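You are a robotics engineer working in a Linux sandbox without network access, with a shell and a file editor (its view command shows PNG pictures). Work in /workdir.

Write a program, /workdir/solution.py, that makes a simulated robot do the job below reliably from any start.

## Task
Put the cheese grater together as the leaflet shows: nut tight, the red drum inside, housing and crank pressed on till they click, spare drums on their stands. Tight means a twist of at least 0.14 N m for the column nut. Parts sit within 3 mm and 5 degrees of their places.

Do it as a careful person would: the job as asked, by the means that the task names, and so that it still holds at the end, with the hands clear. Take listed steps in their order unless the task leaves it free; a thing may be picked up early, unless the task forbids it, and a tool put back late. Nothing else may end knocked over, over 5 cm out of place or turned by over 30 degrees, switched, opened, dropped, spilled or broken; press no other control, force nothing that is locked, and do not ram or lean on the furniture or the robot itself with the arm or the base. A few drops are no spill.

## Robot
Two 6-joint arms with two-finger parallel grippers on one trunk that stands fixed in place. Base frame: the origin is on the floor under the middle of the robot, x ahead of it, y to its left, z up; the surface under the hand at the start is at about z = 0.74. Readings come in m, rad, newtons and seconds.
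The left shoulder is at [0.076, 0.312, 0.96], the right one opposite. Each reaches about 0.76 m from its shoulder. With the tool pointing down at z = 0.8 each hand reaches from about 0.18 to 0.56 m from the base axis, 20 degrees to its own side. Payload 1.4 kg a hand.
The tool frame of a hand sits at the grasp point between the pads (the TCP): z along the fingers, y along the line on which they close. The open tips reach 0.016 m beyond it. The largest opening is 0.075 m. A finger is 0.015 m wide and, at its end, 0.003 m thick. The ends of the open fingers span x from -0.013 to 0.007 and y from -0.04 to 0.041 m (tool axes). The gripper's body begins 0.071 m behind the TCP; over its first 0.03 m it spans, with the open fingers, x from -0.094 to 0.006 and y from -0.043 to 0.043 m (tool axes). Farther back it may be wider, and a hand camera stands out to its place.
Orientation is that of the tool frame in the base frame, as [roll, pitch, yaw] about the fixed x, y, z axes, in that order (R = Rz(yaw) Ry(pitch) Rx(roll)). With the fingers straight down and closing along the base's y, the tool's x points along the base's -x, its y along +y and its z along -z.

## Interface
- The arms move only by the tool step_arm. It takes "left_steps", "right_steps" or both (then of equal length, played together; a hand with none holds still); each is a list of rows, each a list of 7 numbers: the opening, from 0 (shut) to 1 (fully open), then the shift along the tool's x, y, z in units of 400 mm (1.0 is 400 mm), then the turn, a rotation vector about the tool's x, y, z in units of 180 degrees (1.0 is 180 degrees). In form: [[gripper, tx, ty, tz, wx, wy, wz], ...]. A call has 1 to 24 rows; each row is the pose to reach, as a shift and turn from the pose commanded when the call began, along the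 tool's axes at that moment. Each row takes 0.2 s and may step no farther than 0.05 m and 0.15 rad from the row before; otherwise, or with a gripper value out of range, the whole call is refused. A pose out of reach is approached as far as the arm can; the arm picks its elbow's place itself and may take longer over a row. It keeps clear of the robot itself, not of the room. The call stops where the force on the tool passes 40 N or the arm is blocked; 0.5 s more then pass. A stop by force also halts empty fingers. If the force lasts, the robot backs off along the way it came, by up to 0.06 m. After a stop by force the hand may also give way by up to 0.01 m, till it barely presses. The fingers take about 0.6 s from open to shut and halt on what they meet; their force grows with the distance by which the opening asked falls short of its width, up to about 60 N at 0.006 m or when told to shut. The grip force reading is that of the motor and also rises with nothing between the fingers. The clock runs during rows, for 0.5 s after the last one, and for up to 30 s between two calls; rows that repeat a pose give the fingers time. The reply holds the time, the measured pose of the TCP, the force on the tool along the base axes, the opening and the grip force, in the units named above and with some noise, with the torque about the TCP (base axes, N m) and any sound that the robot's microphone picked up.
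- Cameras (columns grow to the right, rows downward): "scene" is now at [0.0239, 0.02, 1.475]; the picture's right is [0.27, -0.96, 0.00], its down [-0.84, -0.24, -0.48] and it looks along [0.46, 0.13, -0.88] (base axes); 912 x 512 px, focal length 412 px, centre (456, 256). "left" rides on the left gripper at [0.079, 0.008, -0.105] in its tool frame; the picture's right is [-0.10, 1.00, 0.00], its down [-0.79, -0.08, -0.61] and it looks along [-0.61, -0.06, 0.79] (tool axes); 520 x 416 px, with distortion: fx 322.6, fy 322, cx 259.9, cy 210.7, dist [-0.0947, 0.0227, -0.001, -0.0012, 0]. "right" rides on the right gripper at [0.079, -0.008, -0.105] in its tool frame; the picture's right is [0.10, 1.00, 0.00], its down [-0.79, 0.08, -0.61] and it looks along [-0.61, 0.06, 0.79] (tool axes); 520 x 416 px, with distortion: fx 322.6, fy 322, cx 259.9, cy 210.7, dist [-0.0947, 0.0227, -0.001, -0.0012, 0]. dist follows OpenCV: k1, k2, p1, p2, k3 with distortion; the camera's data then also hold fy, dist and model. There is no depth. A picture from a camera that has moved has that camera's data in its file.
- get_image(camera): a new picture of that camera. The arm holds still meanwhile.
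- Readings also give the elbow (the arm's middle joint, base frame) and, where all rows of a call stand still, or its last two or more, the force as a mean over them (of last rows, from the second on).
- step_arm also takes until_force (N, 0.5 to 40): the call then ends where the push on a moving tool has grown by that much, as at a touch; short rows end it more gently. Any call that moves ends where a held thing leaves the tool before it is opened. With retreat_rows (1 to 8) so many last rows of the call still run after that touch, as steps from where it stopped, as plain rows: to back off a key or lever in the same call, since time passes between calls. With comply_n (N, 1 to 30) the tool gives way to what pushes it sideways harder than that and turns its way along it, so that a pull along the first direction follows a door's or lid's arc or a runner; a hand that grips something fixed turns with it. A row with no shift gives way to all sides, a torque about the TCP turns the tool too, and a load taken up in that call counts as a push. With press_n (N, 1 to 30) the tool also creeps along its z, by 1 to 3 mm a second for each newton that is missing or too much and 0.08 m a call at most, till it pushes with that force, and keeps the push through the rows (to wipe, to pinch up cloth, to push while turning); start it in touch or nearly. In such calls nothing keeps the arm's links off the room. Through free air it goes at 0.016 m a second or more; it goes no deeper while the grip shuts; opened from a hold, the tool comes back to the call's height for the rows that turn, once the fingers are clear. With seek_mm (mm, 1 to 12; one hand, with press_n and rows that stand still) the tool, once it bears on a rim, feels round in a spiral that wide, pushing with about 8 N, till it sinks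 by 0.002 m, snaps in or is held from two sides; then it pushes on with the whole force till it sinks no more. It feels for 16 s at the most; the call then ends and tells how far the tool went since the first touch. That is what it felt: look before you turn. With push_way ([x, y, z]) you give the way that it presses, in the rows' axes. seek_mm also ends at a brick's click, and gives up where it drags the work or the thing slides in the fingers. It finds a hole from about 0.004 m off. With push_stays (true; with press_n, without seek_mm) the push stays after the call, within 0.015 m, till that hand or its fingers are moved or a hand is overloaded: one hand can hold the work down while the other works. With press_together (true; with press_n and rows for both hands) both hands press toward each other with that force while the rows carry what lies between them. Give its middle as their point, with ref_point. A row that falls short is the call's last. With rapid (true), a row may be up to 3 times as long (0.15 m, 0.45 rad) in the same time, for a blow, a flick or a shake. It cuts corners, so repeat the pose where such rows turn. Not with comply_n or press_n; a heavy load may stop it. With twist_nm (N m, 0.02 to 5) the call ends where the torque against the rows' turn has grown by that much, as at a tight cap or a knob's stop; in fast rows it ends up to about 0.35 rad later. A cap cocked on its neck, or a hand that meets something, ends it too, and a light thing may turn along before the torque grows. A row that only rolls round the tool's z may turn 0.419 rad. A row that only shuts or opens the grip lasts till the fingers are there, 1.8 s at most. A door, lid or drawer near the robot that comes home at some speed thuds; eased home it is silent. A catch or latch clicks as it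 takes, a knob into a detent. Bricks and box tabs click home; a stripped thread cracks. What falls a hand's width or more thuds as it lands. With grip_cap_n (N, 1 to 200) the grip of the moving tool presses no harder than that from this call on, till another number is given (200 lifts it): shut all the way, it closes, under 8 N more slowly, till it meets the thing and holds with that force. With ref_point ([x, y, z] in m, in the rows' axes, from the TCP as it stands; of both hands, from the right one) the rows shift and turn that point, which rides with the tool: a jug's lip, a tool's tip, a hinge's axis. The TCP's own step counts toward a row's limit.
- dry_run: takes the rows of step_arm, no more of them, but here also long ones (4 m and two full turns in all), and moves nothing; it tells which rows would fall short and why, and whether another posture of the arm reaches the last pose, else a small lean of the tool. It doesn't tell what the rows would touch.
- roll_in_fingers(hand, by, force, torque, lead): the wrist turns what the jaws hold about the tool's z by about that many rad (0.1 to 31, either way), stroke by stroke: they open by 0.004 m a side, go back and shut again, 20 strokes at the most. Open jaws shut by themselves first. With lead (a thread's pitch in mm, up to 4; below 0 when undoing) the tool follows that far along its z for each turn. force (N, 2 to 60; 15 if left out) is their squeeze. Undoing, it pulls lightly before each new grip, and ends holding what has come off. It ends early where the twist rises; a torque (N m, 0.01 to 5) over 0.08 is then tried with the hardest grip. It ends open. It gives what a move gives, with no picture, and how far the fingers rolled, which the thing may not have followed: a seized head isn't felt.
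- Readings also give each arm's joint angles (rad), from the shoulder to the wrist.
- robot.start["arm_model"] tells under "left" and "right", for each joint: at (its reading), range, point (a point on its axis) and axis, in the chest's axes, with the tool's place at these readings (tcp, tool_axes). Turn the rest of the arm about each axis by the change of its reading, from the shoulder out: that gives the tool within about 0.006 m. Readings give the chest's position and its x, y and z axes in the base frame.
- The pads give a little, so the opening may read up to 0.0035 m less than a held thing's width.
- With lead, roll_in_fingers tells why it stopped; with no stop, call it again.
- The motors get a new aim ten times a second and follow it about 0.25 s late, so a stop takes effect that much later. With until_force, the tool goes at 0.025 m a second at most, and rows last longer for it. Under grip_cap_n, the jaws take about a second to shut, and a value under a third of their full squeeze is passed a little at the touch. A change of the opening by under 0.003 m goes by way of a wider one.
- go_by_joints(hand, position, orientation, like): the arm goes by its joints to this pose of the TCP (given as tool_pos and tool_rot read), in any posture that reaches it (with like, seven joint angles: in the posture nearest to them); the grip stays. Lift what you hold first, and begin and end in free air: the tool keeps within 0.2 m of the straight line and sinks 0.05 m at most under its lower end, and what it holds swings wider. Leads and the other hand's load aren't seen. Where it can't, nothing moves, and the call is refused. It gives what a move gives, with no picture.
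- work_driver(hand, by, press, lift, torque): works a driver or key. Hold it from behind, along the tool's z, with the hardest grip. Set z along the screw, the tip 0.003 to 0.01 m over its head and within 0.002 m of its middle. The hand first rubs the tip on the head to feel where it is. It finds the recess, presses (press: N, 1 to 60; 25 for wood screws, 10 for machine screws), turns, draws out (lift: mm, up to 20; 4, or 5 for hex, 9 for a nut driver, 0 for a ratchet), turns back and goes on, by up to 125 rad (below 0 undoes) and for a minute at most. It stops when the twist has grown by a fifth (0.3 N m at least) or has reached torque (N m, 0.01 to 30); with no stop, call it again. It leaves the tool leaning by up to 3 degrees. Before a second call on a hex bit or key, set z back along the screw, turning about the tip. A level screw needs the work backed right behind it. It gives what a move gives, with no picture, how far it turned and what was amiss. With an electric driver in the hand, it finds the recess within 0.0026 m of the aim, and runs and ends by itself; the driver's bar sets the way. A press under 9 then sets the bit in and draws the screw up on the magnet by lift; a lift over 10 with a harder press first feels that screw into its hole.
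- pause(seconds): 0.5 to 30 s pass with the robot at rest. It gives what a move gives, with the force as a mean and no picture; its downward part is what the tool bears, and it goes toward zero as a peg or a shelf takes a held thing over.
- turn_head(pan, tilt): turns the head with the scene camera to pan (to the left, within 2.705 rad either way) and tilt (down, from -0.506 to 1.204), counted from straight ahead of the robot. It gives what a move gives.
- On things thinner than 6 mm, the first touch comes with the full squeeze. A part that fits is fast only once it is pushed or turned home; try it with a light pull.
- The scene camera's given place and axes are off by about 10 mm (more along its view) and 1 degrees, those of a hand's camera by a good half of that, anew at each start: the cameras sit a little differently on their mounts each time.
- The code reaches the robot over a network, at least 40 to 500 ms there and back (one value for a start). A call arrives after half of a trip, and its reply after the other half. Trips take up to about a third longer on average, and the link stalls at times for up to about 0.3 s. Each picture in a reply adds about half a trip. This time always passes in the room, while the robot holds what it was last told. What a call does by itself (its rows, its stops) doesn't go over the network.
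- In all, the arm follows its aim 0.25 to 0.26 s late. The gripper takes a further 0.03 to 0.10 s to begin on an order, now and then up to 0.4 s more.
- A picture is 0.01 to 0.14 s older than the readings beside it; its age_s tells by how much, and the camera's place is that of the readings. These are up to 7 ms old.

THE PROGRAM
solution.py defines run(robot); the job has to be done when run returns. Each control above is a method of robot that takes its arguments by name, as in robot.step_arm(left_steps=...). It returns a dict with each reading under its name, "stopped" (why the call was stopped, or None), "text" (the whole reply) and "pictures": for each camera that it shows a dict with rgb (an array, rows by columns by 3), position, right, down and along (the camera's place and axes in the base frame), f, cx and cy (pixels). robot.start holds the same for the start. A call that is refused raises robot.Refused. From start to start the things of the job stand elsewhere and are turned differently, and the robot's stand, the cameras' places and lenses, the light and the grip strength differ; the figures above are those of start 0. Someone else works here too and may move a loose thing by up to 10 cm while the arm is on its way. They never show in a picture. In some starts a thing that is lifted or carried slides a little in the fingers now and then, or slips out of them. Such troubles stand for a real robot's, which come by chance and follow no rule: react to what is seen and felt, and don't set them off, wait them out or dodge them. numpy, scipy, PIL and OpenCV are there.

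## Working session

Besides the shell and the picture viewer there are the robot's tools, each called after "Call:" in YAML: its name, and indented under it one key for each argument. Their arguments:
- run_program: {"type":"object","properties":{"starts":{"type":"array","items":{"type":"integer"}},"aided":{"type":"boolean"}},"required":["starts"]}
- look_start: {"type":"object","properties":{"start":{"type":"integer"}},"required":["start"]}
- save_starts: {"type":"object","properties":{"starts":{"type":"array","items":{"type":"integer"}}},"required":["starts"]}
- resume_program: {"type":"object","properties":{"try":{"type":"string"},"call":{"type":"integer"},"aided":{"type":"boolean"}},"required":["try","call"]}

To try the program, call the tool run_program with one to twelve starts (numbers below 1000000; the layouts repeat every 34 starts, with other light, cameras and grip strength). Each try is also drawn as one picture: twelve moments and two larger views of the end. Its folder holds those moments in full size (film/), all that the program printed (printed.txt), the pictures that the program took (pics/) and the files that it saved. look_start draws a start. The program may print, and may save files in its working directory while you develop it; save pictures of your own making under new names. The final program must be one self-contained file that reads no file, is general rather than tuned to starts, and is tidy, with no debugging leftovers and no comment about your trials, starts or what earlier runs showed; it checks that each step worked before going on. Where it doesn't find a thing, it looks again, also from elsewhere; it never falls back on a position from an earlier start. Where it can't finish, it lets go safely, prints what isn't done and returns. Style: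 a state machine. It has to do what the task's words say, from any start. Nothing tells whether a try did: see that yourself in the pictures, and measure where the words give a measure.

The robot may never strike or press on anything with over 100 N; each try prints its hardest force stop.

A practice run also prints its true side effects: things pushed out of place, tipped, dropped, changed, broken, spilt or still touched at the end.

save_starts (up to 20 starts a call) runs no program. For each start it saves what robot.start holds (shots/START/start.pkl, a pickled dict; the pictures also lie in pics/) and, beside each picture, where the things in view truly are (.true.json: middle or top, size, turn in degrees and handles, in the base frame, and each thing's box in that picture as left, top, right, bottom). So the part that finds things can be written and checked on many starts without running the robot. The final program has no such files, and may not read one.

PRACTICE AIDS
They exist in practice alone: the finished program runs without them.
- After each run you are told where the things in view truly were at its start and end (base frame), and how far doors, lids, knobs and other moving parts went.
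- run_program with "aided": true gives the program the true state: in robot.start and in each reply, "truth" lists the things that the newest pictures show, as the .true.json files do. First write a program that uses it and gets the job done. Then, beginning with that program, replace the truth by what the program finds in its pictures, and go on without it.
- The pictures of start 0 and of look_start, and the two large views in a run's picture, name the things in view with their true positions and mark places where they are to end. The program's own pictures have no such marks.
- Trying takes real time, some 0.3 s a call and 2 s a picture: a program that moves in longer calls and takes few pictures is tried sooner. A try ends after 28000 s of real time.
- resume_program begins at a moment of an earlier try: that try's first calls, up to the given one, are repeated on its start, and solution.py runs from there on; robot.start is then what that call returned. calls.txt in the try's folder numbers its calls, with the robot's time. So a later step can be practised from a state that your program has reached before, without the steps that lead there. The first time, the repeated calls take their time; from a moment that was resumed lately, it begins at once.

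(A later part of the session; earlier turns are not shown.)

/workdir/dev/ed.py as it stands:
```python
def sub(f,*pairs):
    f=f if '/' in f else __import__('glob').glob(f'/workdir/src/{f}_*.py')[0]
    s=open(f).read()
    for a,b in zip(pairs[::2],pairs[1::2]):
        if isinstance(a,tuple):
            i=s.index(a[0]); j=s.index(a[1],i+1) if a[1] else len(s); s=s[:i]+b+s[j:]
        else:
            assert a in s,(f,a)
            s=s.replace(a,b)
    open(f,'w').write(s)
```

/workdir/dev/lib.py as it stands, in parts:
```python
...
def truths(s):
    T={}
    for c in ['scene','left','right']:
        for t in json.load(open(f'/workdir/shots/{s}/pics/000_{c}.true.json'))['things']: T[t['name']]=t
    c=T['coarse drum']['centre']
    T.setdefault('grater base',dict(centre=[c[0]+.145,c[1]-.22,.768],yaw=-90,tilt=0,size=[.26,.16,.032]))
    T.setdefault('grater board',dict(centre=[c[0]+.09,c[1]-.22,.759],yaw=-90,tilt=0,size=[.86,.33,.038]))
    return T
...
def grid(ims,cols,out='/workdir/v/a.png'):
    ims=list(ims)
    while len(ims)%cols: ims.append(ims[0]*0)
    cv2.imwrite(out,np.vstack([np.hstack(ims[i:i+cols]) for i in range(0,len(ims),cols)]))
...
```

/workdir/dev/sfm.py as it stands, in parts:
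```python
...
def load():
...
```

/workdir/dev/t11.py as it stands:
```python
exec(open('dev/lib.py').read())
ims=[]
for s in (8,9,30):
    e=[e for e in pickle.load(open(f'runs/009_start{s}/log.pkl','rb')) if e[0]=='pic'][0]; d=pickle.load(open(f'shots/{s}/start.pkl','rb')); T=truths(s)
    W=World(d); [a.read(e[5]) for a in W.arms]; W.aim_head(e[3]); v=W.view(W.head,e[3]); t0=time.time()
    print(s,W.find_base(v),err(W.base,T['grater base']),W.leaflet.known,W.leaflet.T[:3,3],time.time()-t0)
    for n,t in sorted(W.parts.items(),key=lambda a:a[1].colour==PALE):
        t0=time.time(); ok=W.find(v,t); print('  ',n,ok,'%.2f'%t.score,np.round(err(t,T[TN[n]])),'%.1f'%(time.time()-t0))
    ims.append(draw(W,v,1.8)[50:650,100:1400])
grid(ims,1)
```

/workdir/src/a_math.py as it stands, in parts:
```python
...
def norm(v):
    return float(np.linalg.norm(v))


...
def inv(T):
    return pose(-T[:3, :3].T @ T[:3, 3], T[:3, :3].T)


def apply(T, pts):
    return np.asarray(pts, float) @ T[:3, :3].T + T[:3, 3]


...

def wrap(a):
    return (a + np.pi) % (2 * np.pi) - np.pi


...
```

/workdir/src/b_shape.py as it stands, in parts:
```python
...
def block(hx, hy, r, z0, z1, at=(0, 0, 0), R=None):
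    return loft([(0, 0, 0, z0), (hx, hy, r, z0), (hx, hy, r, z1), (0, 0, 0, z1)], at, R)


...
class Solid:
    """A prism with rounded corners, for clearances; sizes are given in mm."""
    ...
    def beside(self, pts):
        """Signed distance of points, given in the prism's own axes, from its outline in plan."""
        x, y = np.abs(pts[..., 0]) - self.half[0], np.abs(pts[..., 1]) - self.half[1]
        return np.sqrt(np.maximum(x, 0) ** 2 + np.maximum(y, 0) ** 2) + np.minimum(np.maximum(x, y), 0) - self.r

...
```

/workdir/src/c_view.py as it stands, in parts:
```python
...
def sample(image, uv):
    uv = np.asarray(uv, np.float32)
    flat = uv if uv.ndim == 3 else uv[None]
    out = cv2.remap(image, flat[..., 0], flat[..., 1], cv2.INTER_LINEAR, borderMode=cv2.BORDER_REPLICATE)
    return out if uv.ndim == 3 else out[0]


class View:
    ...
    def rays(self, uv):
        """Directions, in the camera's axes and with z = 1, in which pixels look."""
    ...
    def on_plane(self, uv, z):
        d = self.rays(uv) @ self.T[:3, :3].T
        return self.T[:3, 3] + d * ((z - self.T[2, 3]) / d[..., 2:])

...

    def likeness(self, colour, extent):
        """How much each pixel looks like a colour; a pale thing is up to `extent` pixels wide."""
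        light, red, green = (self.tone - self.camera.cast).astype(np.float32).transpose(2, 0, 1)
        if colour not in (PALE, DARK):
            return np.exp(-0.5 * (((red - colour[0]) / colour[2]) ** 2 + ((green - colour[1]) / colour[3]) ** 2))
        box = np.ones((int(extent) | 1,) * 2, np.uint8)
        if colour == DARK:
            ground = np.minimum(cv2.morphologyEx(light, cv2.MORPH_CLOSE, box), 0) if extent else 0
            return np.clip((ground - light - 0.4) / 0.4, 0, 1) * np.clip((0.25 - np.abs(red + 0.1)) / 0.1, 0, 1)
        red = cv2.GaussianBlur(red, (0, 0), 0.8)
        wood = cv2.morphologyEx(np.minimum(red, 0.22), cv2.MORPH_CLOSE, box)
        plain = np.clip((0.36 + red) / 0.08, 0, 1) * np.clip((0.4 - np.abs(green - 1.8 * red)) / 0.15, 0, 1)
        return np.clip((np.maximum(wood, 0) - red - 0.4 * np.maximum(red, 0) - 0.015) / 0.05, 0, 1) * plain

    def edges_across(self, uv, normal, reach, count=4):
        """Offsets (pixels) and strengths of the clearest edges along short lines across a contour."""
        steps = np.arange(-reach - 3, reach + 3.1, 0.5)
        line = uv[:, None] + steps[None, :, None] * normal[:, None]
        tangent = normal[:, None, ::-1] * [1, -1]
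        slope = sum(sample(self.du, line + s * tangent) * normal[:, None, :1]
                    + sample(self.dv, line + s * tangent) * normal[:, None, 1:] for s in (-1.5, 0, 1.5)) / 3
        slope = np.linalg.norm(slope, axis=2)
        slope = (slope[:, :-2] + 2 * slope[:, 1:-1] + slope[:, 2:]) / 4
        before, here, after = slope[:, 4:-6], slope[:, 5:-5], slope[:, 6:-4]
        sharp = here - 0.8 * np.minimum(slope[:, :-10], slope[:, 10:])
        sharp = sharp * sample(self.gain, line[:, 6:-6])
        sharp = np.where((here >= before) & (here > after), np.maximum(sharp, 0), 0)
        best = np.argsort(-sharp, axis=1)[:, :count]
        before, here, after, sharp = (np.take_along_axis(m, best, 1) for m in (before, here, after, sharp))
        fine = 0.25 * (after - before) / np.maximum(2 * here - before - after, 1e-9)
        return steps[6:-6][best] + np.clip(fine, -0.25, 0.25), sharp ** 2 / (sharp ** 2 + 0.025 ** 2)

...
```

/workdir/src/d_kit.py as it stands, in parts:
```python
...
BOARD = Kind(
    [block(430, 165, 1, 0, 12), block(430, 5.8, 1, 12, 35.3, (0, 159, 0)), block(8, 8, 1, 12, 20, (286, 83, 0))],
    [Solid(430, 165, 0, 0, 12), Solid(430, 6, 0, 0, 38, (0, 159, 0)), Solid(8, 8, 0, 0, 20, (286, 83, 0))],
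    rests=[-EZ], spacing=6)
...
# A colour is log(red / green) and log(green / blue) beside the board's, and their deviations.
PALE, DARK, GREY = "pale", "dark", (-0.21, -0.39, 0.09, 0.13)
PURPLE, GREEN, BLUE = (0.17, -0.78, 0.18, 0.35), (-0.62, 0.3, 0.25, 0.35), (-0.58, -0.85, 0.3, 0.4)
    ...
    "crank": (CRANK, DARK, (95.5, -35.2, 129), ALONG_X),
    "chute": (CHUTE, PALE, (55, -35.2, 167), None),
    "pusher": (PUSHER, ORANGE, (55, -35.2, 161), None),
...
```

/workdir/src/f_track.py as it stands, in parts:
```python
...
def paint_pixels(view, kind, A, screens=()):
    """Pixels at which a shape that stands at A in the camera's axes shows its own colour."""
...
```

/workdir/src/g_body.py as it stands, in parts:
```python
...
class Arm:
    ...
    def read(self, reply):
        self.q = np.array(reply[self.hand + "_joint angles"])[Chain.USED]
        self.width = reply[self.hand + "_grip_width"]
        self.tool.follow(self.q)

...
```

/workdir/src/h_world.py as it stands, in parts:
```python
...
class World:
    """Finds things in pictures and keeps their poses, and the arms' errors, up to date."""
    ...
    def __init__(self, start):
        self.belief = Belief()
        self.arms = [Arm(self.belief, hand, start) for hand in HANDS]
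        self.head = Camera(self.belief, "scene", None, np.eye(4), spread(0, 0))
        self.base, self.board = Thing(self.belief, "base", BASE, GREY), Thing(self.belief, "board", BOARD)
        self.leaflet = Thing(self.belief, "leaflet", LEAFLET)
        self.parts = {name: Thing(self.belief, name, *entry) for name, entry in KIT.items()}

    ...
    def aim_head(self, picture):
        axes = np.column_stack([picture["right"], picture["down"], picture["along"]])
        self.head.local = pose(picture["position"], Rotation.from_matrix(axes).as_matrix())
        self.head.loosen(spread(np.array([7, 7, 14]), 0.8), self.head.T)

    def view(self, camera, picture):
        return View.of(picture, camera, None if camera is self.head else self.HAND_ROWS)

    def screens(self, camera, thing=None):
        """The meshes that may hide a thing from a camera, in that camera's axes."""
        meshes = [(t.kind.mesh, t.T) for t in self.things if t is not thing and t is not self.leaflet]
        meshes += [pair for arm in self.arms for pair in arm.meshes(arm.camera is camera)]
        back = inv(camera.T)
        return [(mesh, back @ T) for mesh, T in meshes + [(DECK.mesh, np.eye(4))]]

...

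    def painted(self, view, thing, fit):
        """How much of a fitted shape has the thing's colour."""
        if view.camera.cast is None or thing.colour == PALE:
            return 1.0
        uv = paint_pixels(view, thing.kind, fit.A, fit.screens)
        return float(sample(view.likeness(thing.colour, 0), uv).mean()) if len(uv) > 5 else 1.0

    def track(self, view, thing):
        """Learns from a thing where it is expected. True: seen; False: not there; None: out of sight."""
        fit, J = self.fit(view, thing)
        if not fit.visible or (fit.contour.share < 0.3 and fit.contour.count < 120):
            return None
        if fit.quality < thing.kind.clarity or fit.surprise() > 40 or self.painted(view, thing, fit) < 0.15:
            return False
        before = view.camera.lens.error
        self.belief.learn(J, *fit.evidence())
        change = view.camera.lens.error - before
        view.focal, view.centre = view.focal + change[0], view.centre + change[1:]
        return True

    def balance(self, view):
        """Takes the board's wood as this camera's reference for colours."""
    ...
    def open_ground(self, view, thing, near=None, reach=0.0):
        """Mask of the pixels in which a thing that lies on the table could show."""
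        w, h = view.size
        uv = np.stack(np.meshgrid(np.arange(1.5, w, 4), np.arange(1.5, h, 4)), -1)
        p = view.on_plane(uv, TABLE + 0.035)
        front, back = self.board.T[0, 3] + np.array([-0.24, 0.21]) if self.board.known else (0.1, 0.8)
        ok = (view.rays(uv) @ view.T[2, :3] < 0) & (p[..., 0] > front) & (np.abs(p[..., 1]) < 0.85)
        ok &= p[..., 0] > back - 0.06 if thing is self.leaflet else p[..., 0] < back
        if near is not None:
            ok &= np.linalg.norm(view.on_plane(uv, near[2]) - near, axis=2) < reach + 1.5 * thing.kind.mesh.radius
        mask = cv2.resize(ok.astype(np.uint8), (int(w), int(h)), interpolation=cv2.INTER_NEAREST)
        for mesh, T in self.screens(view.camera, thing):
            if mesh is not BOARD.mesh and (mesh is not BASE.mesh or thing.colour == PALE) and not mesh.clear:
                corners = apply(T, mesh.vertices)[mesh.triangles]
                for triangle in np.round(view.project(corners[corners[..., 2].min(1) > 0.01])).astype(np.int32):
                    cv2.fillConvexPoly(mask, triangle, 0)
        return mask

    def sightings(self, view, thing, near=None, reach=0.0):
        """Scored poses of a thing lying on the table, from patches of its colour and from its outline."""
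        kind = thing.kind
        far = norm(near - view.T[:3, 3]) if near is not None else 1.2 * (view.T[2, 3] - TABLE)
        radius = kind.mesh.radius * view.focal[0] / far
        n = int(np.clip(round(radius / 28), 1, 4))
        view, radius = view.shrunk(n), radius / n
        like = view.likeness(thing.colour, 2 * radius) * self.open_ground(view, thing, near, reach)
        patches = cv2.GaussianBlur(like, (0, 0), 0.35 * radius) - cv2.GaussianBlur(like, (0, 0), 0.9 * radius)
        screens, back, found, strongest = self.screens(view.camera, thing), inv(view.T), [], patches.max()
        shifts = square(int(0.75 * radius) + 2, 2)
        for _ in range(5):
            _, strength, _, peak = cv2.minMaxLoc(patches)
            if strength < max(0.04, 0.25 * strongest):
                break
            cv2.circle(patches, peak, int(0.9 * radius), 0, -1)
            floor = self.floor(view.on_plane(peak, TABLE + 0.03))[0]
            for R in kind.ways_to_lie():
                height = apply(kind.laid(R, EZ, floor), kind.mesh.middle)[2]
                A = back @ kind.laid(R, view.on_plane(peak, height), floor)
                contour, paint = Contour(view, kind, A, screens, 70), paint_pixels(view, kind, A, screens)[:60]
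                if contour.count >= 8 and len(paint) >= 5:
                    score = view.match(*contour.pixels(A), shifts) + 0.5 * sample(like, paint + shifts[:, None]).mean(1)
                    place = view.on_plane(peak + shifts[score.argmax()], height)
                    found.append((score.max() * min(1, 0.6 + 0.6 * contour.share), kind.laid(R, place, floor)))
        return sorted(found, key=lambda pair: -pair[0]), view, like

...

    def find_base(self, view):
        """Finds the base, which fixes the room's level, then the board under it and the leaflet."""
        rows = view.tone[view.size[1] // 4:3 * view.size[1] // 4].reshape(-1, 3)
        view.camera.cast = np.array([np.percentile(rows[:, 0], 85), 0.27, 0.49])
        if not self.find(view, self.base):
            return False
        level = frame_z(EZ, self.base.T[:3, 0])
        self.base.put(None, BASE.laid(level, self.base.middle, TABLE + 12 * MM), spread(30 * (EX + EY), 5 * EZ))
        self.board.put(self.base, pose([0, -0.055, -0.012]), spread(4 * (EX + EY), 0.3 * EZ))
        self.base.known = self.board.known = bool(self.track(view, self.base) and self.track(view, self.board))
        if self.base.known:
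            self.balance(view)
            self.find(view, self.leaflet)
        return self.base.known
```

View /workdir/v/a.png

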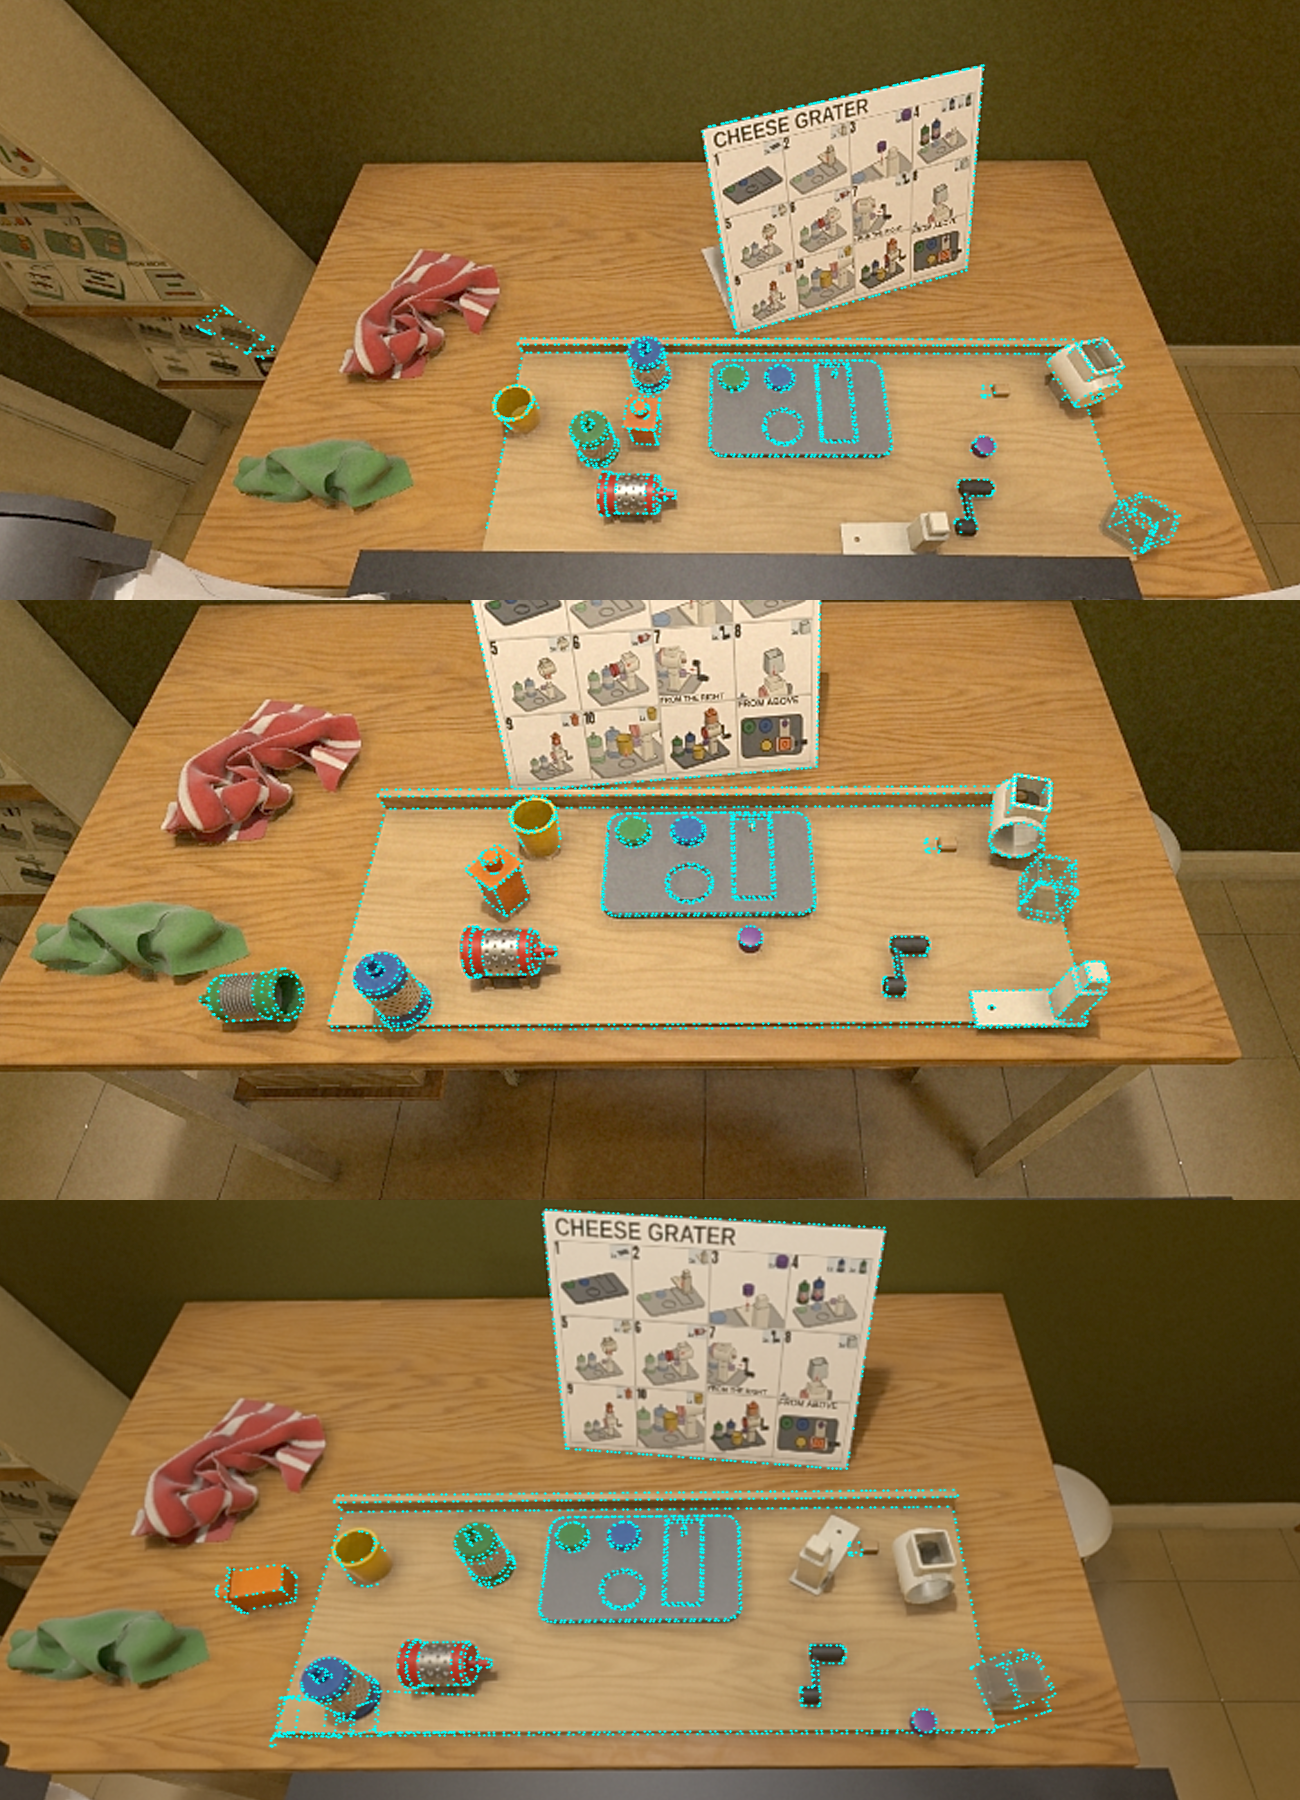

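```bash
cd /workdir; cat > /tmp/k.py <<'EOF'
exec(open('dev/lib.py').read())
ims=[]
for s in (8,30):
    e=[e for e in pickle.load(open(f'runs/009_start{s}/log.pkl','rb')) if e[0]=='pic'][0]; d=pickle.load(open(f'shots/{s}/start.pkl','rb')); T=truths(s)
    W=World(d); [a.read(e[5]) for a in W.arms]; W.aim_head(e[3]); v=W.view(W.head,e[3]); W.find_base(v); print(v.camera.cast)
    ims.append((v.likeness(PALE,60)*(.5+.5*W.open_ground(v,W.parts['column']))*255).astype(np.uint8)[120:400,100:800])
    ims.append(np.clip(128-(v.tone[...,1]-v.camera.cast[1])*800,0,255).astype(np.uint8)[120:400,100:800])
grid(ims,2)
EOF
python3 /tmp/k.py
```

```text
[4.98 0.28 0.5 ]
[4.9  0.25 0.45]
```

View /workdir/v/a.png

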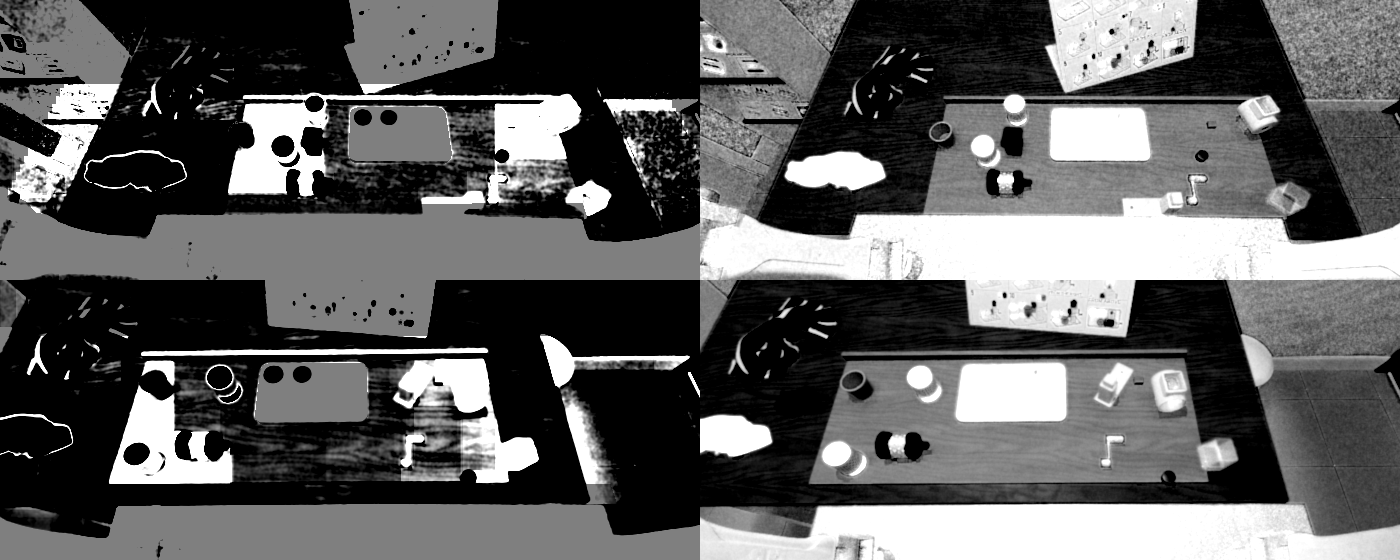

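```bash
cd /workdir; python3 - <<'EOF'
exec(open('dev/ed.py').read())
sub('d',', block(8, 8, 1, 12, 20, (286, 83, 0))','',', Solid(8, 8, 0, 0, 20, (286, 83, 0))','','PALE, DARK, GREY = "pale", "dark",','PALE, CLEAR, DARK, GREY = "pale", "clear", "dark",','(CHUTE, PALE','(CHUTE, CLEAR')
sub('c',('    def likeness','    def edges_across'),'''    def colours(self):
        """Brightness, redness and yellowness beside those of the board."""
        return (self.tone - self.camera.cast.astype(np.float32)).transpose(2, 0, 1)

    def mask(self, z, test):
        """The pixels that look at points of a level plane which pass a test."""
        uv = np.stack(np.meshgrid(np.arange(1, self.size[0], 3), np.arange(1, self.size[1], 3)), -1)
        ok = test(self.on_plane(uv, z)) & (self.rays(uv) @ self.T[2, :3] * (z - self.T[2, 3]) > 0)
        return cv2.resize(ok.astype(np.uint8), self.rgb.shape[1::-1], interpolation=cv2.INTER_NEAREST)

''')
sub('h',('    def painted','    def track'),'''    def likeness(self, view, colour):
        """How much each pixel looks like a colour, from 0 to 1."""
        light, red, yellow = view.colours()
        if colour not in (PALE, CLEAR, DARK):
            return np.exp(-0.5 * (((red - colour[0]) / colour[2]) ** 2 + ((yellow - colour[1]) / colour[3]) ** 2))
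        plain = ramp(red, -0.4, -0.3) * ramp(np.abs(yellow - 1.8 * red), 0.4, 0.25)
        if colour == DARK:
            return plain * ramp(light, -0.45, -0.85) * ramp(red, 0.12, 0.02)
        if colour == PALE:
            return plain * ramp(red, -0.02, -0.08) * ramp(light, -1.3, -0.8)
        board = view.mask(TABLE + 0.02, lambda p: BOARD.solids[0].beside(apply(inv(self.board.T), p)) < 0.012)
        return plain * ramp(red + 0.08 * board.astype(np.float32), 0.065, 0.03) * ramp(red, -0.18, -0.12)

    def painted(self, view, thing, fit):
        """How much of a fitted shape has the thing's colour."""
        if thing.colour in (PALE, CLEAR, GREY):
            return 1.0
        uv = paint_pixels(view, thing.kind, fit.A, fit.screens)
        return float(sample(self.likeness(view, thing.colour), uv).mean()) if len(uv) > 5 else 1.0

''',('        w, h = view.size\n        uv = np.stack','        for mesh, T in self.screens(view.camera, thing):\n            if mesh is not'),'''        low, high = self.table.copy()
        if self.board.known:
            (low if thing is self.leaflet else high)[0] = self.board.T[0, 3] + (0.15 if thing is self.leaflet else 0.25)
        mask = view.mask(TABLE + 0.03, lambda p: ((p[..., :2] > low - 0.02) & (p[..., :2] < high)).all(-1))
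        if near is not None:
            mask &= view.mask(near[2], lambda p: np.linalg.norm(p - near, axis=2) < reach + 1.5 * thing.kind.mesh.radius)
''','view.likeness(thing.colour, 2 * radius)','self.likeness(view, thing.colour)',
'''        self.parts = {name''','''        self.table = np.array([[0.12, -0.85], [0.9, 0.85]])
        self.parts = {name''',
''' if t is not thing and t is not self.leaflet]''',''' if t is not thing]''',
'''            self.balance(view)
''','''            self.balance(view)
            self.find_table(view)
''','''    def find_base(self''','''    def find_table(self, view):
        """Finds the corners of the reddish table top around the board."""
        light, red, yellow = view.colours()
        board = view.mask(TABLE, lambda p: BOARD.solids[0].beside(apply(inv(self.board.T), p)) < 0.02)
        wood = ((red > 0.11) & (red < 0.35) & (yellow > 0.1) & (light > -0.55)).astype(np.uint8)
        labels = cv2.connectedComponents(cv2.morphologyEx(wood | board, cv2.MORPH_OPEN, np.ones((7, 7))))[1]
        top = view.on_plane(np.argwhere(labels == np.median(labels[board > 0]))[::20, ::-1], TABLE)
        self.table = np.percentile(top[:, :2], [0.2, 99.8], axis=0)

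    def find_base(self''','- cv2.GaussianBlur(like, (0, 0), 0.9 * radius)','- 0.8 * cv2.GaussianBlur(like, (0, 0), radius)')
sub('a','def wrap(a):','''def ramp(x, zero, one):
    return np.clip((x - zero) / (one - zero), 0, 1)


def wrap(a):''')
sub('dev/t11.py','W.leaflet.T[:3,3],','W.leaflet.T[:3,3],W.table.ravel(),')
EOF
python3 dev/t11.py
```

```text
8 True [ -7.17 -16.78  -0.     0.    -0.55] True [ 0.61 -0.22  0.74] [ 0.14 -0.7   0.94  0.72] 1.387258529663086
   nut True 1.31 [-10. -17.  -2.   0.   0.] 0.3
   green drum True 1.03 [ -2. -15.  -2.   1.   0.] 0.6
   blue drum True 1.01 [ -5. -17.  -1.   1.   0.] 0.9
   red drum True 0.99 [ -2. -14.  -3.   1.   0.] 0.8
   crank True 1.32 [ -9. -16.  -0.  -1.   0.] 0.9
   chute True 1.16 [240. -33. -13. 170. -33.] 1.1
   pusher True 1.06 [ -3. -16.   1.   0.  -1.] 0.7
   cup True 1.27 [  6.  -9. -11. 174.   0.] 0.5
   column True 1.20 [ -6. -16.  -3.   2.  -0.] 1.8
   housing True 1.15 [-10. -18.   0.   0.  -0.] 2.6
9 True [-19.21   3.2   -0.     0.     0.43] True [0.74 0.08 0.74] [ 0.32 -0.58  1.11  0.84] 1.4285478591918945
   nut True 1.36 [-17.   2.  -2.   0.   0.] 0.4
   green drum True 1.11 [-20.   6.  -1.   0.   0.] 0.6
   blue drum True 0.99 [-18.   5.  -3.   5.   0.] 0.6
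   red drum True 1.07 [-16.   6.  -4.   2.   0.] 0.6
   crank False 0.62 [-422.  216. -735.  -90.    0.] 0.7
   chute True 0.98 [-15.   2.   1.  26. -28.] 1.5
   pusher True 1.20 [-18.   5.  -0.   1.  -3.] 0.6
   cup True 1.22 [-18.   4.  -1.   1.   0.] 0.6
   column True 1.31 [-16.  -0.   0.   1.   1.] 2.7
   housing True 1.32 [-15.   1.  -2.   1.  -0.] 3.5
30 True [-18.63  -0.81  -0.     0.     0.26] True [0.63 0.03 0.74] [ 0.18 -0.48  0.97  0.94] 1.8384952545166016
   nut True 1.39 [-14.  -5. -13.   2.   0.] 0.3
   green drum True 0.95 [-21.  -2.  -1.   3.   0.] 0.6
   blue drum True 0.98 [-19.  -1.   0.   3.   0.] 0.5
   red drum True 1.07 [-15.   3.  -6.   1.   0.] 0.6
   crank True 1.27 [-19.  -1.   1.   2.   0.] 0.7
   chute True 1.05 [-17.  -2.  -1.  -0.   0.] 1.3
   pusher True 1.16 [-20.  -0.  -1.  -2.   0.] 0.8
   cup True 1.17 [-19.   2.  -0. 174.   0.] 0.5
   column True 1.20 [-17.  -1.  -2.   1.   0.] 2.4
   housing True 1.34 [-16.  -2.  -2.   1.  -0.] 3.3
```

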